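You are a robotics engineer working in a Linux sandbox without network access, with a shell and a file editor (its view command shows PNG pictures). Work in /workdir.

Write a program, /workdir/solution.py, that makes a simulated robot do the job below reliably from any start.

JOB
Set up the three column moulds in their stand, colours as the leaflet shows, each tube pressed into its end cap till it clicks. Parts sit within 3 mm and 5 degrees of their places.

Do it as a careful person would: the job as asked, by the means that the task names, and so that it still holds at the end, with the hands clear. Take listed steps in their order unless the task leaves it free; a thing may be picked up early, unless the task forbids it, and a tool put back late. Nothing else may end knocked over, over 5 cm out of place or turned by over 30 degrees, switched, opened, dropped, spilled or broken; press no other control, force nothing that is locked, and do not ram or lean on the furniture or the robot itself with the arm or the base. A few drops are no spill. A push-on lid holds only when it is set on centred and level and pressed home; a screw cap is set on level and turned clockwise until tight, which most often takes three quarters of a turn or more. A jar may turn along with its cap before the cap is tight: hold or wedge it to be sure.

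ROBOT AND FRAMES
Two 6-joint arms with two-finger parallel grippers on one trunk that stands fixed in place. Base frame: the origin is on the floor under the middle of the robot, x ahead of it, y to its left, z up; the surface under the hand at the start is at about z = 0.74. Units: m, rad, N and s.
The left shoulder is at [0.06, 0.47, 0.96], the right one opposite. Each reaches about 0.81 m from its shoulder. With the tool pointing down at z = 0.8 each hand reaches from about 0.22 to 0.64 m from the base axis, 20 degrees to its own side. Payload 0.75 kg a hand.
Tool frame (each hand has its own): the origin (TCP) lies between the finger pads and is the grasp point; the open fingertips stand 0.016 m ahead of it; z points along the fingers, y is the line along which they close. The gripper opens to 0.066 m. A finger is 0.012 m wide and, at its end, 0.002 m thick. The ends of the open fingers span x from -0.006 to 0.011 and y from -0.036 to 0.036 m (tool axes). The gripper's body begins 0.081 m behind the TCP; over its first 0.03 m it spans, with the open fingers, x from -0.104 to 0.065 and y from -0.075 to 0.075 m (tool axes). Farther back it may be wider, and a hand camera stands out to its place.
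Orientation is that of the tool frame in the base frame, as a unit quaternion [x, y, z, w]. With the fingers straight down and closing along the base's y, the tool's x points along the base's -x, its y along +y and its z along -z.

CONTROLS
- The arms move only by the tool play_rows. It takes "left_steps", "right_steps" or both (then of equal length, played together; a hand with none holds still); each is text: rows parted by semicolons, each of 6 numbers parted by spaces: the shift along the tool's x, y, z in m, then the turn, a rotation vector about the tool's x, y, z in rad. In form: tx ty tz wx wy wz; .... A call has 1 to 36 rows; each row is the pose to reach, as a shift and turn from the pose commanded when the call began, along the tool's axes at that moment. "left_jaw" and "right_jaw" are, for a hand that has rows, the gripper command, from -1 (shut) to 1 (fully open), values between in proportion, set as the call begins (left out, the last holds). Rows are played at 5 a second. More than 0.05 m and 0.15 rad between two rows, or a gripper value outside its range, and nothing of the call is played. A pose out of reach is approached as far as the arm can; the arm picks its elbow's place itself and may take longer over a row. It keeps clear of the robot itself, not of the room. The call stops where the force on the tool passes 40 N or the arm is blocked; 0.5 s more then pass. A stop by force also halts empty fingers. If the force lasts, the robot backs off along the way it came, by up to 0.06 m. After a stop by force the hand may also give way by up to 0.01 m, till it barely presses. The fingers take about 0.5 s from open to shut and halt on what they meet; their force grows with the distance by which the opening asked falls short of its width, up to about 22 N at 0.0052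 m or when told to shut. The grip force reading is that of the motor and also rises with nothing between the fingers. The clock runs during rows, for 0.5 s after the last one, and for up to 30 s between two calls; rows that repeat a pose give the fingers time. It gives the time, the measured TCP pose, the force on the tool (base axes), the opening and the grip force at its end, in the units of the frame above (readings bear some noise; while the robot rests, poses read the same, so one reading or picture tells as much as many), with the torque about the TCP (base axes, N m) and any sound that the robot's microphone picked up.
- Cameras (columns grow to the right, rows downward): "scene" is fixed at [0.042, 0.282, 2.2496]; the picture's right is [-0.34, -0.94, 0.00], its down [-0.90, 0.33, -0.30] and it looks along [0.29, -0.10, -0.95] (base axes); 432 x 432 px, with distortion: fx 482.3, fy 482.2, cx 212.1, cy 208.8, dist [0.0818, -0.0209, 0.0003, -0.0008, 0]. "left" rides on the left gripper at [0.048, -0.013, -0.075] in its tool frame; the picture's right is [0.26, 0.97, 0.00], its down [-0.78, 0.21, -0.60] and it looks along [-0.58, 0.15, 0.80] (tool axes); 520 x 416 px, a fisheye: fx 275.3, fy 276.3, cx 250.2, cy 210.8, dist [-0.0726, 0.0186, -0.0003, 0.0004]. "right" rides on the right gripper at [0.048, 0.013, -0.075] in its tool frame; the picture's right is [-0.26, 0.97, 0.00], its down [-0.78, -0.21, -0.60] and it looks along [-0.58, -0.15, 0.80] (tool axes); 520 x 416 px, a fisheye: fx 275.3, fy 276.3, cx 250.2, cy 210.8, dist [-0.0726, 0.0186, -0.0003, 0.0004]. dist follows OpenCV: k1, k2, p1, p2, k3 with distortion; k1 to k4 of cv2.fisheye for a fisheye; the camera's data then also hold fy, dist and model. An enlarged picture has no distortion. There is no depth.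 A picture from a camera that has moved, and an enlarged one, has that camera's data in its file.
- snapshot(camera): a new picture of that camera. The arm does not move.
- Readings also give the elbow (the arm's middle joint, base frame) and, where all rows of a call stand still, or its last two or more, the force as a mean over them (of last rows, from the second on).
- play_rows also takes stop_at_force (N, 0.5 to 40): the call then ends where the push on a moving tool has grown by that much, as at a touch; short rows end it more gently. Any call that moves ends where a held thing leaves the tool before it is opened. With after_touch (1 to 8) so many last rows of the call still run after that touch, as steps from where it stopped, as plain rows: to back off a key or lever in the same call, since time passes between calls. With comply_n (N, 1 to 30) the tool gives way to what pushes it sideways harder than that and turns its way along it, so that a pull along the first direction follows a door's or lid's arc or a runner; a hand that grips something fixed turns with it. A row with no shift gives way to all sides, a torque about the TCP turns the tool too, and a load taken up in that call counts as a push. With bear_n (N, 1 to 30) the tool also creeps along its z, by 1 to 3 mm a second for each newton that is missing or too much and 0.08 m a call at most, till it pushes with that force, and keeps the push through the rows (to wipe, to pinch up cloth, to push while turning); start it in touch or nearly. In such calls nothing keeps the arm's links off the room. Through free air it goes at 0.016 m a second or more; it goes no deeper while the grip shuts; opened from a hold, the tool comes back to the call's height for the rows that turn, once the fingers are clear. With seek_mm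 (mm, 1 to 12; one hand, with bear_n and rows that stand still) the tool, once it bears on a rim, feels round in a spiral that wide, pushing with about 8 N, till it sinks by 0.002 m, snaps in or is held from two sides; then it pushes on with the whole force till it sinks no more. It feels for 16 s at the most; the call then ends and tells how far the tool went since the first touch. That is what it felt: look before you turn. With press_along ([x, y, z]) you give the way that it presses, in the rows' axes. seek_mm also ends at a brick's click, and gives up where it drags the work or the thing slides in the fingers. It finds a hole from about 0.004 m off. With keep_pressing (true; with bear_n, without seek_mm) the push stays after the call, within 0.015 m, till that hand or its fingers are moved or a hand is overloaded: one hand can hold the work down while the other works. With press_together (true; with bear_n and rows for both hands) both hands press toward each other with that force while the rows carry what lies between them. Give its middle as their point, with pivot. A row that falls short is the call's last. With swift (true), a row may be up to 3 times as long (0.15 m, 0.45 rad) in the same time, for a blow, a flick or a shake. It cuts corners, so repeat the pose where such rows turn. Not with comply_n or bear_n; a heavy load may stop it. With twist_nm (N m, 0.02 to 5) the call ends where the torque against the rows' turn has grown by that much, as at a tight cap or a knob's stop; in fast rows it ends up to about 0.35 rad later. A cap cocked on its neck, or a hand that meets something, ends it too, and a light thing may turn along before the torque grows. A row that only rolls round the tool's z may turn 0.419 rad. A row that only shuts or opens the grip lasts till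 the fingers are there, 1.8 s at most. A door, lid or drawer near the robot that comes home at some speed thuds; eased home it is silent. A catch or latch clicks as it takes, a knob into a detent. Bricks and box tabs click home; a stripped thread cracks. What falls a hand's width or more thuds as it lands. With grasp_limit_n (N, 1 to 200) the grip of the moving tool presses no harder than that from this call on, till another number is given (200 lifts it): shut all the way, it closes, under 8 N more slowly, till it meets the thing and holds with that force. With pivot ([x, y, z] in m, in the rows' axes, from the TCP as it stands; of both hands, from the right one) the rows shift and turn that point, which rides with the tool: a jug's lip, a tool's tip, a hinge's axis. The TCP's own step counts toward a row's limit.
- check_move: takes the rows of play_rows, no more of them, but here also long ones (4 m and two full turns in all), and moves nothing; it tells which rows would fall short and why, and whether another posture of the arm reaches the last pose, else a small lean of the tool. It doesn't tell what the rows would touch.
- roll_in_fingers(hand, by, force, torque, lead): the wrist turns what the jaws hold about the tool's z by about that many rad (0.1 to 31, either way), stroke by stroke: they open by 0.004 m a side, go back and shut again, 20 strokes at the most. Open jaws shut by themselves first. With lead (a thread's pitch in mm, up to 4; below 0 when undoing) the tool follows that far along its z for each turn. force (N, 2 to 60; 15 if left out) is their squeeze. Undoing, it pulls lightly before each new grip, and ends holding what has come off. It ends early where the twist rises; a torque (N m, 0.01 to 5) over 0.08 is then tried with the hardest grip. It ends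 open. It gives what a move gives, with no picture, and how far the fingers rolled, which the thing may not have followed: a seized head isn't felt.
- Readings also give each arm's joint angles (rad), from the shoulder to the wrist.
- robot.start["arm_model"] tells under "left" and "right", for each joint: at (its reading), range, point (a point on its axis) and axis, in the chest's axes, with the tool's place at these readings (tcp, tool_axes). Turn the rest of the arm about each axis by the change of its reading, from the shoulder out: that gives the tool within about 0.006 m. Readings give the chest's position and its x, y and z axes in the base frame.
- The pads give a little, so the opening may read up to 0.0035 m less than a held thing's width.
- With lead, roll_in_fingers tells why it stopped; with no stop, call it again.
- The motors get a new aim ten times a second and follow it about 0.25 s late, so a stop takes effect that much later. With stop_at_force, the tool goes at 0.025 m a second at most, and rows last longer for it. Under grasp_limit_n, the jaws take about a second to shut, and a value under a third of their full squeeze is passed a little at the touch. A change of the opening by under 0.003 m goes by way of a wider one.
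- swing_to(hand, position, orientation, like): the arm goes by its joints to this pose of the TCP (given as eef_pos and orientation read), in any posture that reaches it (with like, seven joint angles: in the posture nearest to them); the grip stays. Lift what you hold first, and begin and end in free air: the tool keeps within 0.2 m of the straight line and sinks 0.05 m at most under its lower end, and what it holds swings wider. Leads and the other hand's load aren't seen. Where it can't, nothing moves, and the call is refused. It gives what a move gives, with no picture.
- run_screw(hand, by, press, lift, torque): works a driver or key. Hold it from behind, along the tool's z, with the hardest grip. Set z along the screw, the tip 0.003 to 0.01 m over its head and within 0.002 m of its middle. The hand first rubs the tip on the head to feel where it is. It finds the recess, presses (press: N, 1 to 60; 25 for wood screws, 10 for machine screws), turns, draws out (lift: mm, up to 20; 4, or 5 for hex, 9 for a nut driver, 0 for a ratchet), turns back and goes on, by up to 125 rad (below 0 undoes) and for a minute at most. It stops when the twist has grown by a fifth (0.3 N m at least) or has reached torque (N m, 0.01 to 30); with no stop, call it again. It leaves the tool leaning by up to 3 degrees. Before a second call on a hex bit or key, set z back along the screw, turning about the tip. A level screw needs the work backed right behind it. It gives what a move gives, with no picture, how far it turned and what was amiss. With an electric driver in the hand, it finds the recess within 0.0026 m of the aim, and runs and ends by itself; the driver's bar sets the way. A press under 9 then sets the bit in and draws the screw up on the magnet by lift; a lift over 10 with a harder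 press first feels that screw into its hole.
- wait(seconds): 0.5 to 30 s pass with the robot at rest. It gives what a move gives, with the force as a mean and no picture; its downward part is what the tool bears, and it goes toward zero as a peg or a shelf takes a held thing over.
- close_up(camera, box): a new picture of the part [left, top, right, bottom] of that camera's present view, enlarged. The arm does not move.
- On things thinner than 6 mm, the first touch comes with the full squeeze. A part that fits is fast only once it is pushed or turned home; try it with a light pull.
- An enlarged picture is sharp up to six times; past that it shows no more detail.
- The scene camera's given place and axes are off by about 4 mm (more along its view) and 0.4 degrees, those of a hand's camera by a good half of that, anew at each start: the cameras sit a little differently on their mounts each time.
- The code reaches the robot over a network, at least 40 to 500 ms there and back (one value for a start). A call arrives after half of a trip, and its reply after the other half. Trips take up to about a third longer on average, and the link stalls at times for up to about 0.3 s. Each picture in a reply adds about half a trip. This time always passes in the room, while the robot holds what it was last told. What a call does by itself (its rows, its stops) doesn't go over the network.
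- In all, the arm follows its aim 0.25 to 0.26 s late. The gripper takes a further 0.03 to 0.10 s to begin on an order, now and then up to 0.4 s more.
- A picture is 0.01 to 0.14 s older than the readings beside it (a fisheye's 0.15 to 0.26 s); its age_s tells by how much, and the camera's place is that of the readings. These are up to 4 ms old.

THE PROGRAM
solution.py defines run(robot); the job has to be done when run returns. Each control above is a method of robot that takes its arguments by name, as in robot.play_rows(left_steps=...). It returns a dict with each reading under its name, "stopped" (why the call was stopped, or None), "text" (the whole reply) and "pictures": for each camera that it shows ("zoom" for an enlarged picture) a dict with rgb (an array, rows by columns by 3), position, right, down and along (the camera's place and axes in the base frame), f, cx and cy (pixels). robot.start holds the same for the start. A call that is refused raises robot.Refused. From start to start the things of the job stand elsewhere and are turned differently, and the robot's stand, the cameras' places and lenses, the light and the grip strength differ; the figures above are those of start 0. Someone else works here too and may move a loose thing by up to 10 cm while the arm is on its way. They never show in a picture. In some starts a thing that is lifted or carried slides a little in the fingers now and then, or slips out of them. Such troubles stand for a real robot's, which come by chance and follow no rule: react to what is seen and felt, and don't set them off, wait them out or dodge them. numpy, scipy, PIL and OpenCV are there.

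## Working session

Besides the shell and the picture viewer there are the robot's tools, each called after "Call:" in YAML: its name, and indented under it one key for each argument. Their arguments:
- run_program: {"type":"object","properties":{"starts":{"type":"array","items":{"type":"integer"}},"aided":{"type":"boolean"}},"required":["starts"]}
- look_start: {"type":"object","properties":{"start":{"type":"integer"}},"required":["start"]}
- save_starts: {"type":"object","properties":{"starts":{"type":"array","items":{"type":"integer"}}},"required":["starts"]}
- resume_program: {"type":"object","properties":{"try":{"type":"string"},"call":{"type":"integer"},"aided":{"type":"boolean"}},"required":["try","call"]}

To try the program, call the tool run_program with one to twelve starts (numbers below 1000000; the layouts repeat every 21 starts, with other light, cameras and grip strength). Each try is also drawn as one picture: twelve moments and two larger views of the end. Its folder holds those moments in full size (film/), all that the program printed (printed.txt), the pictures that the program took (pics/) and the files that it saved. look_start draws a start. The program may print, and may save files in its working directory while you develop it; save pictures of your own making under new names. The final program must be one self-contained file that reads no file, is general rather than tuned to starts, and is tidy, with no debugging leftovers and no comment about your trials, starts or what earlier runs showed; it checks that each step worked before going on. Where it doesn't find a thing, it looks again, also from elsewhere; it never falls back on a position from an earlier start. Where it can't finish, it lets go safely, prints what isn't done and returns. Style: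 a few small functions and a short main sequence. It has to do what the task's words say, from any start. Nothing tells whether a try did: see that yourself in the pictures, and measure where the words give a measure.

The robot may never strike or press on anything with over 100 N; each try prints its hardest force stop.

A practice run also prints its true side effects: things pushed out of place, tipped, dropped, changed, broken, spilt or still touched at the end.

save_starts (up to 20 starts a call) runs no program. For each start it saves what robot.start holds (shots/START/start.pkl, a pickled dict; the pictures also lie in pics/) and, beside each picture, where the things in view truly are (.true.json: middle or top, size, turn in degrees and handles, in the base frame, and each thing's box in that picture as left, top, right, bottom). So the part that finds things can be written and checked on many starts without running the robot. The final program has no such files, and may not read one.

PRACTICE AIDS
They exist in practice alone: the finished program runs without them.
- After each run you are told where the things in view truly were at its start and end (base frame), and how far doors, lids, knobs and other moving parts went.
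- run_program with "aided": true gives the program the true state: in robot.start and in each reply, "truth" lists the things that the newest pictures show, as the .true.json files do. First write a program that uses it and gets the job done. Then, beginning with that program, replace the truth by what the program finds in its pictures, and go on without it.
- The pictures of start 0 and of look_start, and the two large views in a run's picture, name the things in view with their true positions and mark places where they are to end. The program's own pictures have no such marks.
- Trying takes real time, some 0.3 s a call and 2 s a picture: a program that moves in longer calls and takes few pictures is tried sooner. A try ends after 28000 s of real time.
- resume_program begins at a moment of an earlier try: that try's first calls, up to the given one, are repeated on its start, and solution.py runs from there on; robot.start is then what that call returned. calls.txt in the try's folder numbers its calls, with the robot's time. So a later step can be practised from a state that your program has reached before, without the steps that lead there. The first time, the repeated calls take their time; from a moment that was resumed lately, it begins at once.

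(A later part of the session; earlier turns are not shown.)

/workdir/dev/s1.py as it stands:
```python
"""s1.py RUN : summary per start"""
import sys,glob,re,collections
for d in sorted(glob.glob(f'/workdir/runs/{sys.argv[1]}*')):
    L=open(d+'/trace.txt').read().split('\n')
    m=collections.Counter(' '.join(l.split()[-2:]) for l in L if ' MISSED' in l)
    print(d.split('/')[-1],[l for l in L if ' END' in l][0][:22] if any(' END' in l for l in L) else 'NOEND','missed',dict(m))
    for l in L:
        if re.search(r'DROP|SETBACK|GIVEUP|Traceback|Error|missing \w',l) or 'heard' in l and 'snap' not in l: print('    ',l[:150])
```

```bash
cd /workdir; python3 dev/s1.py 024 | grep -v "SURVEY missing" | cut -c1-150 | awk '{k=$4$5$6$7$8$9$10$11; if (k!=p) print; p=k}'
```

```text
024_start143 #524 z345 1310s/2553 E missed {}
     #162 z73 396s/544 DROP white tube 14 16 (558.3 -26.1 852.7 t2.3)
     #166 z73 403s/549 SETBACK the white tube has left the fingers
     #268 z121 618s/874 DROP white tube 11 18 (558.6 218.5 864.1 t1.9)
     #269 z121 620s/875 REPLY play_rows None ['heard: thud']
     #272 z121 625s/878 SETBACK the white tube has left the fingers
     #296 z136 673s/941 DROP white tube 10 12 (540.5 99.0 863.6 t0.3)
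     #300 z136 680s/945 SETBACK the white tube has left the fingers
     #363 z194 914s/1753 SETBACK no hand can take the white tube where it is
     #524 z345 1310s/2553 GIVEUP the white tube could not be put into its place
024_start144 #533 z252 1374s/1713 E missed {}
     #56 z34 177s/260 DROP orange cap 15 26 (440.8 111.4 820.5 t24.0)
     #60 z34 184s/264 SETBACK the orange cap has left the fingers
     #356 z153 890s/1150 DROP teal rod 12 17 (518.9 20.4 986.7 t1.0)
     #357 z153 892s/1155 REPLY play_rows None ['heard: thud']
     #358 z153 894s/1159 REPLY play_rows None ['heard: thud, thud']
     #360 z153 897s/1164 SETBACK the teal rod has left the fingers
     #531 z252 1364s/1708 GIVEUP the teal rod could not be put into its place
024_start145 #774 z336 1872s/2706 E missed {'rod tube': 1}
     #56 z34 166s/254 DROP orange cap 14 14 (347.4 67.9 782.0 t0.1)
     #60 z34 173s/257 SETBACK the orange cap has left the fingers
     #332 z147 771s/999 SETBACK the purple rod does not go into its place
     #364 z161 838s/1061 REPLY play_rows stopped in row 11 (left hand): the held thing left the tool; the commanded pose is now the measured one ['hea
     #365 z161 840s/1062 SETBACK the purple rod has left the fingers
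     #389 z179 908s/1230 SETBACK the purple rod is not where it was
     #425 z204 1042s/1613 DROP purple rod 9 27 (356.5 -139.2 799.7 t88.4)
     #429 z204 1049s/1617 SETBACK the purple rod has left the fingers
     #551 z252 1359s/2049 DROP purple guide 7 7 (411.9 -92.2 790.0 t0.1)
     #555 z252 1366s/2055 SETBACK the purple guide has left the fingers
     #611 z277 1490s/2227 DROP teal guide 10 15 (425.5 -182.5 783.3 t3.7)
     #615 z277 1497s/2230 SETBACK the teal guide has left the fingers
     #638 z287 1548s/2281 DROP teal guide 8 8 (411.9 -91.3 790.9 t0.2)
     #642 z287 1555s/2286 SETBACK the teal guide has left the fingers
     #696 z311 1675s/2444 DROP yellow guide 8 25 (533.7 -220.3 825.5 t24.3)
     #700 z311 1682s/2450 SETBACK the yellow guide has left the fingers
024_start146 #483 z299 1158s/1845 E missed {}
     #57 z35 177s/277 DROP orange cap 18 24 (506.9 8.0 847.3 t3.5)
     #61 z35 184s/282 SETBACK the orange cap has left the fingers
     #95 z57 262s/380 SETBACK the fingers have missed the orange cap
     #142 z81 380s/528 DROP orange cap 17 27 (395.2 245.4 800.2 t46.9)
     #146 z81 387s/532 SETBACK the orange cap has left the fingers
     #202 z113 507s/676 DROP orange cap 11 25 (480.2 235.1 898.3 t11.3)
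     #203 z113 509s/677 REPLY play_rows None ['heard: thud']
     #206 z113 515s/679 SETBACK the orange cap has left the fingers
     #290 z154 714s/930 DROP wooden yoke 7 11 (521.2 56.0 915.2 t0.1)
     #294 z154 721s/934 SETBACK the wooden yoke has left the fingers
     #317 z172 775s/1023 SETBACK the wooden yoke is not where it was
     #343 z191 839s/1131 SETBACK the left arm was stopped in row 4 (left hand): the force on the tool passed its limit at 46 N (the readings are from 
     #367 z209 898s/1283 SETBACK the wooden yoke is not where it was
     #417 z246 1025s/1546 SETBACK the left arm was stopped in row 4 (left hand): the force on the tool passed its limit at 60 N (the readings are from
     #441 z264 1088s/1678 SETBACK the wooden yoke is not where it was
     #483 z299 1158s/1845 GIVEUP the wooden yoke could not be put into its place
024_start147 #663 z311 1520s/2202 E missed {}
     #54 z33 154s/263 DROP orange cap 17 23 (490.0 109.2 817.2 t7.6)
     #58 z33 161s/267 SETBACK the orange cap has left the fingers
     #107 z57 286s/431 DROP orange cap 15 28 (411.1 397.8 829.9 t55.1)
     #111 z57 293s/435 SETBACK the orange cap has left the fingers
     #142 z80 349s/526 SETBACK the fingers have missed the orange cap
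     #172 z101 401s/598 DROP orange cap 11 19 (502.6 188.4 894.1 t12.4)
     #173 z101 402s/599 REPLY play_rows None ['heard: thud']
     #176 z101 408s/601 SETBACK the orange cap has left the fingers
     #205 z122 459s/677 DROP orange cap 16 16 (546.4 48.1 799.0 t0.2)
     #209 z122 466s/681 SETBACK the orange cap has left the fingers
     #356 z192 776s/1113 DROP white tube 7 16 (552.4 309.5 858.1 t0.6)
     #357 z192 777s/1114 REPLY play_rows None ['heard: thud']
     #360 z192 782s/1117 SETBACK the white tube has left the fingers
     #573 z271 1284s/1862 DROP purple guide 15 16 (544.9 195.2 939.2 t0.2)
     #577 z271 1291s/1866 SETBACK the purple guide has left the fingers
024_start148 #679 z273 1680s/2599 E missed {'rod tube': 1}
     #140 z67 366s/550 DROP wooden yoke 10 10 (552.3 64.0 860.2 t0.1)
     #144 z67 372s/555 SETBACK the wooden yoke has left the fingers
     #311 z140 790s/1302 SETBACK the purple rod has left the fingers
     #511 z212 1301s/2129 SETBACK the teal guide is not where it was
     #531 z222 1345s/2171 DROP teal guide 10 10 (403.5 -68.5 788.7 t0.3)
     #535 z222 1351s/2175 SETBACK the teal guide has left the fingers
     #598 z248 1484s/2348 DROP yellow guide 14 24 (462.8 -90.9 897.5 t25.9)
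     #599 z248 1485s/2350 REPLY play_rows None ['heard: thud']
     #602 z248 1490s/2353 SETBACK the yellow guide has left the fingers
024_start149 #676 z300 1557s/2334 E missed {'rod tube': 1}
     #168 z76 408s/566 DROP white tube 7 14 (503.6 247.8 880.1 t2.0)
     #172 z76 415s/570 SETBACK the white tube has left the fingers
     #199 z95 460s/649 DROP white tube 9 9 (493.2 54.0 847.9 t0.2)
     #203 z95 467s/653 SETBACK the white tube has left the fingers
     #284 z135 639s/896 DROP white tube 14 21 (462.6 513.0 806.3 t28.6)
     #288 z135 646s/900 SETBACK the white tube has left the fingers
     #345 z164 763s/1064 DROP purple rod 11 13 (333.4 -11.9 796.1 t0.3)
     #349 z164 770s/1069 SETBACK the purple rod has left the fingers
     #402 z188 890s/1318 DROP teal rod 18 21 (483.1 105.4 948.6 t0.3)
     #406 z188 897s/1323 SETBACK the teal rod has left the fingers
     #444 z204 992s/1487 DROP teal rod 12 19 (497.4 215.5 957.4 t0.4)
     #448 z204 999s/1494 SETBACK the teal rod has left the fingers
     #630 z279 1446s/2175 SETBACK the yellow guide is not where it was
024_start150 #421 z259 1080s/1732 E missed {}
     #84 z44 260s/336 DROP orange cap 10 24 (452.0 187.3 793.9 t18.8)
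     #88 z44 267s/341 SETBACK the orange cap has left the fingers
     #143 z75 392s/490 DROP orange cap 11 21 (526.7 257.1 928.8 t5.9)
     #144 z75 394s/492 REPLY play_rows None ['heard: thud']
     #147 z75 400s/495 SETBACK the orange cap has left the fingers
     #204 z105 542s/651 DROP wooden yoke 9 11 (552.3 27.8 877.6 t0.3)
     #208 z105 550s/655 SETBACK the wooden yoke has left the fingers
     #233 z124 620s/796 SETBACK the wooden yoke is not where it was
     #264 z144 699s/902 SETBACK the left arm was stopped in row 4 (left hand): the force on the tool passed its limit at 41 N (the readings are from a
     #289 z163 772s/1016 SETBACK the wooden yoke is not where it was
     #319 z183 848s/1136 SETBACK the left arm was stopped in row 4 (left hand): the force on the tool passed its limit at 44 N (the readings are from 
     #344 z202 914s/1296 SETBACK the wooden yoke is not where it was
     #400 z241 1064s/1611 SETBACK the left arm was stopped in row 4 (left hand): the force on the tool passed its limit at 40 N (the readings are from
     #421 z259 1080s/1732 GIVEUP the wooden yoke could not be put into its place
024_start151 #383 z243 978s/1863 EN missed {}
     #86 z45 265s/404 DROP orange cap 9 24 (441.0 202.2 803.9 t17.7)
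     #90 z45 272s/408 SETBACK the orange cap has left the fingers
     #184 z91 473s/666 DROP wooden yoke 9 11 (544.7 29.2 877.9 t0.2)
     #188 z91 480s/671 SETBACK the wooden yoke has left the fingers
     #212 z110 544s/818 SETBACK the wooden yoke is not where it was
     #362 z225 964s/1762 SETBACK the left arm was stopped in row 5 (left hand): the force on the tool passed its limit at 42 N (the readings are from 
     #383 z243 978s/1863 GIVEUP the wooden yoke could not be put into its place
024_start152 #742 z321 1583s/2344 E missed {'cap stand': 1}
     #101 z49 257s/370 SETBACK the orange cap is not where it was
     #350 z155 761s/1032 DROP purple rod 7 24 (495.6 -300.9 979.6 t1.7)
     #351 z155 762s/1033 REPLY play_rows None ['heard: thud']
     #354 z155 767s/1036 SETBACK the purple rod has left the fingers
     #401 z179 859s/1182 DROP teal rod 7 16 (573.1 -192.9 874.0 t3.6)
     #402 z179 860s/1186 REPLY play_rows None ['heard: thud']
     #405 z179 865s/1194 SETBACK the teal rod has left the fingers
     #444 z195 959s/1360 DROP teal rod 13 17 (510.7 -50.3 946.1 t1.5)
     #445 z195 961s/1361 REPLY play_rows None ['heard: thud']
     #448 z195 966s/1364 SETBACK the teal rod has left the fingers
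     #492 z211 1054s/1492 DROP teal rod 9 17 (523.7 -126.3 914.4 t9.3)
     #496 z211 1060s/1496 SETBACK the teal rod has left the fingers
     #520 z225 1109s/1581 DROP teal rod 14 27 (445.6 -282.2 830.6 t67.3)
     #524 z225 1116s/1586 SETBACK the teal rod has left the fingers
     #550 z239 1170s/1706 DROP teal rod 11 28 (410.0 -324.9 843.0 t81.0)
     #554 z239 1176s/1710 SETBACK the teal rod has left the fingers
```

```bash
cd /workdir; for s in 146 150 151; do sed -n '/DROP wooden/,$p' runs/024_start$s/trace.txt | grep -e yoke -e shut -e REPLY | grep -v " try " | cut -c1-170 | head -16; echo; done
```

```text
#290 z154 714s/930 DROP wooden yoke 7 11 (521.2 56.0 915.2 t0.1)
#294 z154 721s/934 SETBACK the wooden yoke has left the fingers
#303 z161 730s/971 inspect wooden yoke fit[(490.5 60.1 767.9 t3.4) s0.73 n261]
#313 z171 730s/1014 plan wooden yoke plan[1.9 left h17 lean40 goal (553.7 22.0 817.2 t0.0)]
#317 z172 775s/1023 eyed wooden yoke fit[(485.7 63.5 759.5 t0.5) s0.39 n20] <-4.8 3.3 -8.4|-0.5 2.9 0.1>
#317 z172 775s/1023 SETBACK the wooden yoke is not where it was
#326 z179 787s/1056 inspect wooden yoke fit[(490.6 60.2 767.5 t3.4) s0.74 n266]
#336 z189 787s/1109 plan wooden yoke plan[2.1 left h12 lean-40 goal (553.7 22.0 817.2 t0.0)]
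#340 z190 833s/1119 eyed wooden yoke fit[(493.2 61.4 767.7 t16.4) s0.58 n46] <2.6 1.2 0.2|-2.1 -13.0 -0.5>
#342 z191 836s/1124 eyed wooden yoke fit[(496.6 61.4 765.5 t25.0) s0.80 n98] <3.4 -0.1 -2.3|0.5 -8.6 0.1>
#343 z191 839s/1131 REPLY play_rows stopped in row 4 (left hand): the force on the tool passed its limit at 46 N (the readings are from after the stop); the commanded pos
#353 z198 854s/1185 inspect wooden yoke fit[(491.0 60.4 766.4 t3.7) s0.75 n271]
#363 z208 854s/1251 plan wooden yoke plan[2.4 left h17 lean32 goal (553.7 22.0 817.2 t0.0)]
#367 z209 898s/1283 eyed wooden yoke fit[(493.2 61.4 759.6 t9.8) s0.31 n-8] <2.2 1.0 -6.8|0.1 -6.0 0.1>
#367 z209 898s/1283 SETBACK the wooden yoke is not where it was
#376 z216 910s/1336 inspect wooden yoke fit[(490.7 60.2 767.2 t3.5) s0.74 n263]

#204 z105 542s/651 DROP wooden yoke 9 11 (552.3 27.8 877.6 t0.3)
#208 z105 550s/655 SETBACK the wooden yoke has left the fingers
#218 z112 561s/686 inspect wooden yoke fit[None s0.00 n0]
#219 z113 561s/694 inspect wooden yoke fit[(497.8 27.8 765.9 t11.2) s0.80 n301]
#229 z123 561s/788 plan wooden yoke plan[1.7 left h17 lean40 goal (562.1 18.1 817.2 t0.0)]
#233 z124 620s/796 eyed wooden yoke fit[(498.4 27.5 761.2 t12.3) s0.29 n-13] <0.7 -0.3 -4.7|0.5 -1.1 0.7>
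#233 z124 620s/796 SETBACK the wooden yoke is not where it was
#243 z131 634s/826 inspect wooden yoke fit[None s0.00 n0]
#244 z132 634s/835 inspect wooden yoke fit[(497.8 27.7 765.5 t11.0) s0.81 n304]
#254 z142 634s/878 plan wooden yoke plan[2.6 left h13 lean-32 goal (562.1 18.1 817.2 t0.0)]
#258 z143 687s/889 eyed wooden yoke fit[(501.1 27.6 763.6 t25.4) s0.96 n124] <3.3 -0.1 -1.9|-0.6 -14.4 -0.3>
#260 z144 690s/892 eyed wooden yoke fit[(501.2 27.5 763.9 t25.5) s0.95 n134] <0.1 -0.2 0.3|-0.1 -0.1 -0.1>
#264 z144 699s/902 REPLY play_rows stopped in row 4 (left hand): the force on the tool passed its limit at 41 N (the readings are from after the stop); the commanded pose
#274 z151 715s/928 inspect wooden yoke fit[None s0.00 n0]
#275 z152 715s/933 inspect wooden yoke fit[(497.8 27.6 765.7 t11.4) s0.81 n305]
#285 z162 715s/1008 plan wooden yoke plan[2.0 left h17 lean32 goal (562.1 18.1 817.2 t0.0)]

#184 z91 473s/666 DROP wooden yoke 9 11 (544.7 29.2 877.9 t0.2)
#188 z91 480s/671 SETBACK the wooden yoke has left the fingers
#197 z98 489s/711 inspect wooden yoke fit[(492.4 34.6 765.5 t12.5) s0.74 n261]
#208 z109 489s/809 plan wooden yoke plan[2.2 left h17 lean32 goal (554.0 20.9 817.2 t0.0)]
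#212 z110 544s/818 eyed wooden yoke fit[(493.3 33.4 760.7 t15.4) s0.44 n40] <0.9 -1.2 -4.8|0.5 -2.8 0.4>
#212 z110 544s/818 SETBACK the wooden yoke is not where it was
#221 z117 556s/855 inspect wooden yoke fit[(492.3 34.7 765.9 t12.7) s0.73 n259]
#232 z128 556s/916 plan wooden yoke plan[2.1 left h17 lean32 goal (554.0 20.9 817.2 t0.0)]
#236 z129 610s/922 eyed wooden yoke fit[(493.2 33.3 760.8 t15.4) s0.42 n33] <0.9 -1.4 -5.1|0.3 -2.7 0.4>
#236 z129 610s/922 SETBACK the wooden yoke is not where it was
#245 z136 622s/967 inspect wooden yoke fit[(492.2 34.8 766.1 t12.5) s0.73 n256]
#256 z147 622s/1044 plan wooden yoke plan[2.0 left h17 lean40 goal (554.0 20.9 817.2 t0.0)]
#260 z148 675s/1052 eyed wooden yoke fit[(492.2 33.4 760.7 t15.1) s0.35 n7] <0.1 -1.4 -5.4|-0.0 -2.6 0.3>
#260 z148 675s/1052 SETBACK the wooden yoke is not where it was
#270 z155 688s/1091 inspect wooden yoke fit[(492.3 34.7 765.9 t12.8) s0.74 n261]
#281 z166 688s/1177 plan wooden yoke plan[2.2 left h17 lean32 goal (554.0 20.9 817.2 t0.0)]
```

```bash
cd /workdir && wc -l src/*.py && cat build.py
```

```text
  213 src/a_geom.py
  185 src/b_vision.py
  200 src/c_arm.py
  220 src/d_bench.py
  219 src/e_plan.py
  271 src/f_job.py
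  109 src/z_dev.py
 1417 total
"""build.py [dev [experiment.py] | final]"""
import sys,glob
mode=sys.argv[1] if len(sys.argv)>1 else 'dev'
s=''.join(open(f).read() for f in sorted(glob.glob('/workdir/src/[a-y]_*.py')))
lib=s+open('/workdir/src/z_dev.py').read()
open('/workdir/dev/lib.py','w').write(lib)
if mode=='final':
    s=''.join(l for l in s.splitlines(True) if not l.rstrip().endswith('#DEV'));assert 'DEV' not in s
else: s=lib+''.join(open(f).read() for f in sys.argv[2:])
compile(s,'solution.py','exec');open('/workdir/solution.py','w').write(s);print(len(s.splitlines()),'lines')
```

```bash
cd /workdir && cat src/a_geom.py src/b_vision.py
```

```text
"""Sets up the three column moulds: end caps, yoke, tubes, rods and rod guides, in the leaflet's order.

Things are found by fitting the edges of their shapes to enlarged pictures. One hand carries a part while the
other hand's camera watches it into its place. Shapes are given in mm, everything else in m and rad.
"""
from collections import namedtuple
from contextlib import suppress
from dataclasses import dataclass, replace
from itertools import product

import cv2
import numpy as np
from numpy.linalg import inv, norm
from scipy.spatial import cKDTree
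from scipy.spatial.transform import Rotation

MM = 0.001
X, Y, Z = np.eye(3)
TABLE_Z, BOARD_Z = 0.740, 0.749

# A solid is a round (size: radius) or square (size: half sides) slab with round holes (y, radius) down to floor.
Solid = namedtuple("Solid", "z0 z1 size holes floor y rims", defaults=((), -1, 0, None))
Wire = namedtuple("Wire", "start end")
PITCH = 72
SHAPES = {
    "stand": [Solid(0, 18, (55, 155), [(k * PITCH, 29.05) for k in (-1, 0, 1)], 10.5),
              *(Solid(*size, y=y) for y in (-135, 135) for size in ((18, 68, 9), (68, 86, 5), (88, 89, 3.5)))],
    "yoke": [Solid(0, 12, (34, 106), [(k * PITCH, 25.8) for k in (-1, 0, 1)]),
             *(Solid(0, 12, (16, 24.5), [(k * 135, 5.6)], y=k * 130.5) for k in (-1, 1))],
    "cap": [Solid(0, 24, 28.4, [(0, 26.4)], 2.7)],
    "tube": [Solid(0, 110, 25, [(0, 21.9)], 70, rims=[0, 110]), Solid(98, 110, 27.5, [(0, 25)], rims=[110])],
    "rod": [Solid(0, 4, 20.8, [(0, 18.5)]), Solid(4, 146, 4), Solid(149, 150, 2.2)],
    "guide": [Solid(8, 21, 27.5, [(0, 18.05)], rims=[21]), Solid(0, 8, 21.3, [(0, 18.05)], rims=[0]), Solid(6, 21, 8.2, [(0, 5)])],
    "leaflet": [Solid(-4, 0, (148.5, 210))],
    "board": [Solid(-9, 0, (150, 425))],
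    "battens": [Solid(0, 16, (46, 4), y=y) for y in (-36, 36)],
    "trunk": [Solid(600, 832, (128, 620)), *(Solid(832, 1000, 85, y=y) for y in (-470, 470))],
    "finger": [Solid(z, z + 19, (8 + 0.37 * (5 - z), 3 + 0.2 * (5 - z)), y=2.5 + 0.2 * (5 - z)) for z in (-2, -21, -40, -59)],
    "palm": [Solid(-100, -70, (24, 77)), Solid(-140, -95, (112, 26)), Solid(-240, -95, (42, 36))],
    "fingers": [Wire((a[0], k * a[1], a[2]), (b[0], k * b[1], b[2])) for k in (-1, 1) for a, b in (
        ((-22.2, 38.7, -45), (-0.8, 33, 15.8)), ((-0.8, 33, 15.8), (9, 33.3, 16.6)), ((9, 33.3, 16.6), (16.7, 50.4, -22)))],
}
HEIGHT = {"stand": 18, "yoke": 12, "cap": 24, "tube": 110, "rod": 150, "guide": 21, "leaflet": 0, "fingers": 0}
ROUND, SQUAT = ("cap", "tube", "rod", "guide"), ("cap", "guide")


class Setback(Exception):
    """A step did not work out."""


class Slip(Setback):
    """A part has left the fingers."""


@dataclass(eq=False)
class Thing:
    kind: str
    colour: str
    pose: np.ndarray = None
    slot: int = None
    riders: tuple = ()  # things that move with it, with poses in its frame

    def __str__(self):
        return f"{self.colour} {self.kind}"

    def at(self, pose):
        return replace(self, pose=pose)

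    @property
    def middle(self):
        return apply(self.pose, Z * HEIGHT[self.kind] * MM / 2)


# ---------------------------------------------------------------- geometry

def unit(v):
    return v / np.maximum(norm(v, axis=-1, keepdims=True), 1e-12)


def shift(v):
    v = np.asarray(v, float)
    pose = np.tile(np.eye(4), v.shape[:-1] + (1, 1))
    pose[..., :3, 3] = v
    return pose


def turn(axis, angle=1.0):
    v = np.multiply.outer(angle, axis)
    pose = shift(0 * v)
    pose[..., :3, :3] = Rotation.from_rotvec(v.reshape(-1, 3)).as_matrix().reshape(v.shape + (3,))
    return pose


def apply(pose, points):
    return points @ np.swapaxes(pose[..., :3, :3], -1, -2) + (pose[..., None, :3, 3] if pose.ndim > 2 else pose[:3, 3])


def motion(step, pivot):
    """The transform that shifts by step[:3] and turns by step[3:] about the pivot."""
    return shift(pivot + step[:3]) @ turn(step[3:]) @ shift(-pivot)


def difference(a, b):
    """The shift and turn that take pose b to pose a."""
    turned = Rotation.from_matrix(a[..., :3, :3] @ np.swapaxes(b[..., :3, :3], -1, -2))
    return np.concatenate([a[..., :3, 3] - b[..., :3, 3], turned.as_rotvec()], -1)


def offset(a, b, spin=0):
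    """Like difference, for things that look the same after half a turn about their axis or, without spin, any turn."""
    if not spin:
        return np.r_[a[:3, 3] - b[:3, 3], np.cross(b[:3, 2], a[:3, 2])]
    return min(difference(a, b), difference(a @ turn(Z, np.pi), b), key=norm)


def tilt(pose):
    return np.arccos(np.clip(pose[2, 2], -1, 1))


def line_points(a, b, step):
    a, b = np.array(a, float), np.array(b, float)
    n = int(norm(b - a) / step)
    return np.linspace(a, b, n + 2)[1:-1], np.tile(unit(b - a), (n, 1))


def ring_points(centre, radius):
    t = np.linspace(0, 2 * np.pi, int(max(8, 2.2 * radius)), endpoint=False)[:, None]
    return centre + radius * (np.cos(t) * X + np.sin(t) * Y), np.cos(t) * Y - np.sin(t) * X


def solid_edges(s, eye):
    """Yields points and tangents along the edges and outlines of a solid, as seen from the eye."""
    if isinstance(s, Wire):
        yield line_points(s.start, s.end, 1.5)
        return
    foot, top = np.array([[0, s.y, s.z0], [0, s.y, s.z1]], float)
    for (y, radius), z in product(s.holes, s.rims or (s.z1, max(s.z0, s.floor))):
        yield ring_points((0, y, z), radius)
    if not np.isscalar(s.size):
        corners = top + np.array([[1, 1, 0], [1, -1, 0], [-1, -1, 0], [-1, 1, 0]]) * (*s.size, 0)
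        yield from (line_points(corners[k - 1], corners[k], 5) for k in range(4))
        return
    side = unit(np.cross(Z, eye - top))
    near = min(1, s.size / norm((eye - top)[:2]))
    yield ring_points(foot, s.size)
    yield ring_points(top, s.size)
    for k in (-1, 1):
        out = s.size * (near * np.cross(side, Z) + k * np.sqrt(1 - near ** 2) * side)
        yield line_points(foot + out, top + out, 3)


def hidden(thing, points, eye, skin):
    """Which of the points the thing, less its skin, hides from the eye."""
    p = apply(inv(thing.pose), points) / MM
    ray = apply(inv(thing.pose), eye) / MM - p + 1e-9
    out = np.zeros(len(p), bool)
    for s in (s for s in SHAPES[thing.kind] if isinstance(s, Solid)):
        w, l = np.broadcast_to(s.size, 2) - skin
        t = (np.array([[[-w, s.y - l, s.z0 + skin]], [[w, s.y + l, s.z1 - skin]]]) - p) / ray
        enter, leave = t.min(0).max(1).clip(0), t.max(0).min(1).clip(None, 1)
        if np.isscalar(s.size):
            q, flat = p[:, :2] - (0, s.y), (ray[:, :2] ** 2).sum(1)
            mid = -(q * ray[:, :2]).sum(1) / flat
            half = np.sqrt((mid ** 2 - ((q * q).sum(1) - w * w) / flat).clip(0))
            enter, leave = np.maximum(enter, mid - half), np.minimum(leave, mid + half)
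        hit, ends = leave > enter, p + np.stack([enter, leave])[..., None] * ray
        for y, radius in s.holes:
            hit &= ~((np.hypot(ends[..., 0], ends[..., 1] - y) < radius + skin) & (ends[..., 2] > s.floor - skin)).all(0)
        out |= hit
    return out


def visible(things, points, eye, skin=0.25):
    """Which of the points none of the things hides from the eye."""
    seen = np.ones(len(points), bool)
    for thing in things:
        seen[seen] = ~hidden(thing, points[seen], eye, skin)
    return seen


def distance(things, points):
    """How far each point is from the nearest of the things; holes count as filled, pins as stouter than they are."""
    out = np.full(points.shape[:-1], 1000.0)
    for thing in things:
        x, y, z = np.moveaxis(apply(inv(thing.pose), points) / MM, -1, 0)
        for s in SHAPES[thing.kind]:
            beside = np.hypot(x, y - s.y) - max(s.size, 10) if np.isscalar(s.size) else np.maximum(abs(x) - s.size[0], abs(y - s.y) - s.size[1])
            over = np.maximum(s.z0 - z, z - s.z1)
            out = np.minimum(out, np.maximum(np.maximum(beside, over), 0.707 * (beside + over)))
    return out * MM


def block(xs, ys, zs, step=14):
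    """Points on the faces of a box."""
    axes = [np.linspace(a, b, int(np.ceil((b - a) / step)) + 1) for a, b in (xs, ys, zs)]
    return np.array([p for p in product(*axes) if any(v in limits for v, limits in zip(p, (xs, ys, zs)))])


def surface(thing):
    """Points spread over the thing."""
    points = []
    for s in SHAPES[thing.kind]:
        if np.isscalar(s.size):
            points += [ring_points((0, s.y, z), s.size)[0][::4] for z in np.linspace(s.z0, s.z1, (s.z1 - s.z0) // 15 + 2)]
        else:
            points.append(block((-s.size[0], s.size[0]), (s.y - s.size[1], s.y + s.size[1]), (s.z0, s.z1), 24))
    return apply(thing.pose, np.vstack(points) * MM)


def extent(kind):
    """The radius of the ball that a thing fills."""
    thing = Thing(kind, "", np.eye(4))
    return norm(surface(thing) - thing.middle, axis=1).max()


# ---------------------------------------------------------------- pictures

# Hue in degrees (from, to), least saturation and brightness, and the saturation up to which a glaring pixel counts anyway.
COLOURS = {"orange": (5, 28, 0.35, 25, 0), "yellow": (40, 72, 0.35, 85, 0.35), "teal": (165, 205, 0.3, 25, 0),
           "purple": (245, 310, 0.17, 25, 0), "wooden": (22, 62, 0.25, 25, 0.25), "white": (0, 0, 1, 85, 0.25)}
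Fit = namedtuple("Fit", "pose share count doubt", defaults=[0, None])


class View:
    """A picture with the pose of its camera."""

    def __init__(self, picture, pose=None):
        self.lens, self.rgb, self.pose = picture, picture["rgb"], pose
        self.tones = 16 * np.sqrt(self.rgb.astype(np.float32))
        self.size = np.array(self.rgb.shape[1::-1])
        if pose is None:
            axes = np.c_[picture["right"], picture["down"], picture["along"]]
            self.pose = shift(picture["position"]) @ turn(Rotation.from_matrix(axes).as_rotvec())

    @property
    def eye(self):
        return self.pose[:3, 3]

    def project(self, points):
        lens, p = self.lens, (points - self.eye) @ self.pose[:3, :3]
        r = np.arctan2(norm(p[..., :2], axis=-1), p[..., 2])
        if lens.get("model") != "fisheye":
            r = np.tan(r.clip(0, 1.5))
        k = lens.get("dist", (0, 0))
        r = r * (1 + k[0] * r ** 2 + k[1] * r ** 4)
        return unit(p[..., :2]) * r[..., None] * (lens["f"], lens.get("fy", lens["f"])) + (lens["cx"], lens["cy"])

    def slopes(self, points):
        """How the points' pixels change with their places."""
        return np.stack([(self.project(points + 1e-5 * e) - self.project(points)) / 1e-5 for e in (X, Y, Z)], -1)

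    def on_level(self, pixels, z):
        """Where the pixels of an enlarged picture meet the level z."""
        flat = (np.asarray(pixels, float) - (self.lens["cx"], self.lens["cy"])) / self.lens["f"]
        rays = flat @ self.pose[:3, :2].T + self.pose[:3, 2]
        return self.eye + rays * (z - self.eye[2]) / rays[..., 2:]

    def mask(self, colour, known):
        """Where the picture shows the colour outside the known things."""
        rgb = self.rgb.astype(np.float32) + 1
        dull = rgb[rgb.min(2) > 0.72 * rgb.max(2)]
        cast = np.median(dull / dull.mean(1, keepdims=True), axis=0) ** 0.7 if len(dull) else 1
        hue, sat, value = cv2.split(cv2.cvtColor(rgb / cast, cv2.COLOR_RGB2HSV))
        low, high, vivid, bright, pale = COLOURS[colour]
        glaring = self.rgb.max(2) > 1.25 * cv2.medianBlur(self.rgb.max(2), 255)
        mask = (value > bright) & ((hue > low) & (hue < high) & (sat > vivid) | glaring & (sat < pale))
        mask[mask] = visible(known, self.on_level(np.argwhere(mask)[:, ::-1], TABLE_Z), self.eye, -3)
        return np.uint8(mask)

    def outline(self, thing, screens=()):
        """The thing's visible edge points, their pixels and the edges' normals in the picture."""
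        pieces, points, ahead = [thing, *(rider.at(thing.pose @ rider.pose) for rider in thing.riders)], [], []
        for piece in pieces:
            eye = apply(inv(piece.pose), self.eye) / MM
            p, d = map(np.vstack, zip(*(edge for s in SHAPES[piece.kind] for edge in solid_edges(s, eye))))
            points.append(apply(piece.pose, p * MM))
            ahead.append(apply(piece.pose, (p + 0.1 * d) * MM))
        points, ahead = np.vstack(points), np.vstack(ahead)
        pixels = self.project(points)
        keep = ((pixels > 4) & (pixels < self.size - 5)).all(1)
        keep[keep] = visible((*pieces, *screens), points[keep], self.eye)
        return points[keep], pixels[keep], unit(self.project(ahead[keep]) - pixels[keep])[:, ::-1] * (-1, 1)

    def edges(self, pixels, normals, reach):
        """How far along each normal the likeliest edge lies, and its weight (0 where there is none)."""
        steps = np.arange(-np.ceil(reach) - 2, np.ceil(reach) + 2.1, 0.5)
        grid, along = pixels[:, None] + steps[:, None] * normals[:, None], normals[:, None, ::-1] * (1, -1)
        a, b, c = (cv2.remap(self.tones, np.float32(grid + k * along), None, cv2.INTER_CUBIC, borderMode=cv2.BORDER_REPLICATE)
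                   for k in (-1.5, 0, 1.5))
        profile, steps = (a + b + c) / 3, steps[3:-3]
        slope = norm(profile[:, 4:] - profile[:, :-4], axis=2)
        left, mid, right = slope[:, :-2], slope[:, 1:-1], slope[:, 2:]
        peak = (mid >= left) & (mid > right) & (mid > 7) & (norm(a - c, axis=2)[:, 3:-3] < 0.68 * mid)
        weight = peak * mid / (mid + 20)
        gap = peak * (steps + 0.25 * (left - right) / np.minimum(left + right - 2 * mid, -1e-6))
        best = np.arange(len(pixels)), (weight * np.exp(-0.5 * (steps / (0.6 * reach)) ** 2)).argmax(1)
        return gap[best], weight[best]


def votes(view, points, pixels, normals):
    """How much each edge point counts: those that fall on one spot of the picture share a vote."""
    a, b = cKDTree(pixels).query_pairs(1.5 * MM * view.lens["f"] / norm(points[0] - view.eye), output_type="ndarray").T
    same = abs(((pixels[a] - pixels[b]) * normals[a]).sum(1)) < 1.5
    return 1 / (1 + np.bincount(np.r_[a[same], b[same]], minlength=len(pixels)))


def refine(view, thing, slack, screens, expected, reaches=(8, 8, 5, 5, 3, 3, 2, 1.5)):
    """Moves the thing till its edges meet the picture's; it may stray by about slack from the expected pose."""
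    pose, prior = thing.pose, np.diag(1 / np.square(slack))
    for reach in reaches:
        points, pixels, normals = view.outline(thing.at(pose), screens)
        if len(points) < 12:
            return Fit(thing.pose, 0)
        gap, weight = view.edges(pixels, normals, reach)
        good = (weight > 0) & (abs(gap) < 0.9)
        weight = weight / (1 + (gap / (0.35 * reach)) ** 2)
        pull = np.einsum("ni,nij->nj", normals, view.slopes(points))
        jacobian = np.c_[pull, np.cross(points - pose[:3, 3], pull)]
        spin = np.r_[0, 0, 0, pose[:3, 2]] * 1000 * (thing.kind in ROUND)
        doubt = inv(prior + np.outer(spin, spin) + jacobian.T * weight @ jacobian)
        pose = motion(doubt @ (prior @ difference(expected, pose) + jacobian.T * weight @ gap), pose[:3, 3]) @ pose
    vote = votes(view, points, pixels, normals)
    return Fit(pose, vote @ good / vote.sum(), vote @ (1.5 * good - 0.5), doubt)


def match(view, thing, poses, spread, screens=(), mask=None, grain=0.0012):
    """Slides the thing's outline at each pose over the picture, by up to spread; gives (score, pose), best first."""
    if not poses:
        return []
    zoom = view.lens["f"] / ((thing.at(poses[0]).middle - view.eye) @ view.pose[:3, 2])
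    scale = min(1, 1 / (abs(zoom) * grain))
    small = cv2.GaussianBlur(cv2.resize(view.tones, None, fx=scale, fy=scale, interpolation=cv2.INTER_AREA), (0, 0), 0.6)
    gx, gy = cv2.Sobel(small, -1, 1, 0) / 4, cv2.Sobel(small, -1, 0, 1) / 4
    field = np.dstack([(gx * gx - gy * gy).sum(2), (2 * gx * gy).sum(2)]) / ((gx * gx + gy * gy).sum(2, keepdims=True) + 400)
    if mask is not None:
        field *= cv2.dilate(cv2.resize(mask, field.shape[1::-1]), np.ones((3, 3)))[..., None]
    r = int(spread * abs(zoom) * scale) + 1
    field, found = np.pad(field, ((r, r + 2), (r, r + 2), (0, 0))), []
    for pose in poses:
        points, pixels, normals = view.outline(thing.at(pose), screens)
        if len(points) < 12:
            found.append((0, pose))
            continue
        cells = ((pixels + 0.5) * scale).astype(int)
        (u, v), (w, h) = cells.min(0), np.ptp(cells, axis=0) + 1
        template, vote, (nx, ny) = np.zeros((h, w, 2), np.float32), votes(view, points, pixels, normals), normals.T
        np.add.at(template, (cells[:, 1] - v, cells[:, 0] - u), np.c_[vote * (nx * nx - ny * ny), vote * 2 * nx * ny])
        _, score, _, at = cv2.minMaxLoc(cv2.matchTemplate(field[v:v + h + 2 * r, u:u + w + 2 * r], template, cv2.TM_CCORR))
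        gap = np.linalg.pinv(view.slopes(points.mean(0))) @ (np.array(at) - r) / scale
        found.append((score / (vote.sum() + 20), shift(gap) @ pose))
    return sorted(found, key=lambda f: -f[0])


def locate(view, thing, slack, spread, screens=(), variants=(np.zeros(6),), tries=3):
    """The best fit of the thing within spread of its pose; variants are other shifts and turns to start from."""
    starts = match(view, thing, [motion(v, thing.middle) @ thing.pose for v in variants], spread, screens)[:tries]
    fits = [refine(view, thing.at(pose), slack, screens, thing.pose) for pose in (thing.pose, *(p for _, p in starts))]
    best = max(fits, key=lambda fit: fit.count)
    DEV.fit(view, thing, best, screens)  #DEV
    return best


def triangulate(views, thing, slack, spread, screens, variants):
    """The pose of the thing that agrees best with the views, the clearest one leading; None if none shows it."""
    lead = max((locate(view, thing, slack, spread, screens, variants, 2) for view in views), key=lambda fit: fit.share * fit.count, default=None)
    if not lead or lead.share < 0.5:
        return None
    weights, steps = [np.diag(loose(0.01, 0.1) ** -2)], []
    for view in views:
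        fit, depth = locate(view, thing.at(lead.pose), slack / 2, 0.003, screens), np.r_[0.004 * (thing.middle - view.eye), 0, 0, 0]
        DEV.say("  view", view.lens.get("number"), thing, fit, offset(fit.pose, thing.pose))  #DEV
        if fit.share > 0.5:
            weights.append((2 * fit.share - 0.8) ** 3 * inv(2 * fit.doubt + np.outer(depth, depth) + np.diag(loose(0.0003, 0.002) ** 2)))
            steps.append(weights[-1] @ difference(fit.pose, lead.pose))
    return motion(np.linalg.solve(sum(weights), sum(steps, np.zeros(6))), lead.pose[:3, 3]) @ lead.pose


def loose(metres, radians, height=None):
    return np.array([metres, metres, height or metres, radians, radians, radians])


def depths_and_rolls(view, thing, depth, roll):
    sight = thing.middle - view.eye
    return [np.r_[sight * d, unit(sight) * a] for d in np.arange(-depth, depth + 0.001, 0.03) for a in np.arange(-roll, roll + 0.001, 0.02)]


def leans(*angles, count=8):
    around = np.arange(count) * 2 * np.pi / count
    return [np.zeros(6)] + [np.r_[0, 0, 0, a * np.cos(t), a * np.sin(t), 0] for a in angles for t in around]


def close_up(robot, camera, pose, centre, radius):
    """An enlarged view of the ball round the centre, from the camera at that pose."""
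    whole = View(robot.start["pictures"][camera], pose)
    half = max(whole.size[0] / 12, whole.lens["f"] * min(0.58, np.arctan2(radius, norm(centre - whole.eye))))
    middle = whole.project(centre).clip(30, whole.size - 30)
    box = np.r_[(middle - half).clip(0), np.minimum(middle + half, whole.size)].astype(int)
    return View(robot.close_up(camera=camera, box=box.tolist())["pictures"]["zoom"], pose)
```

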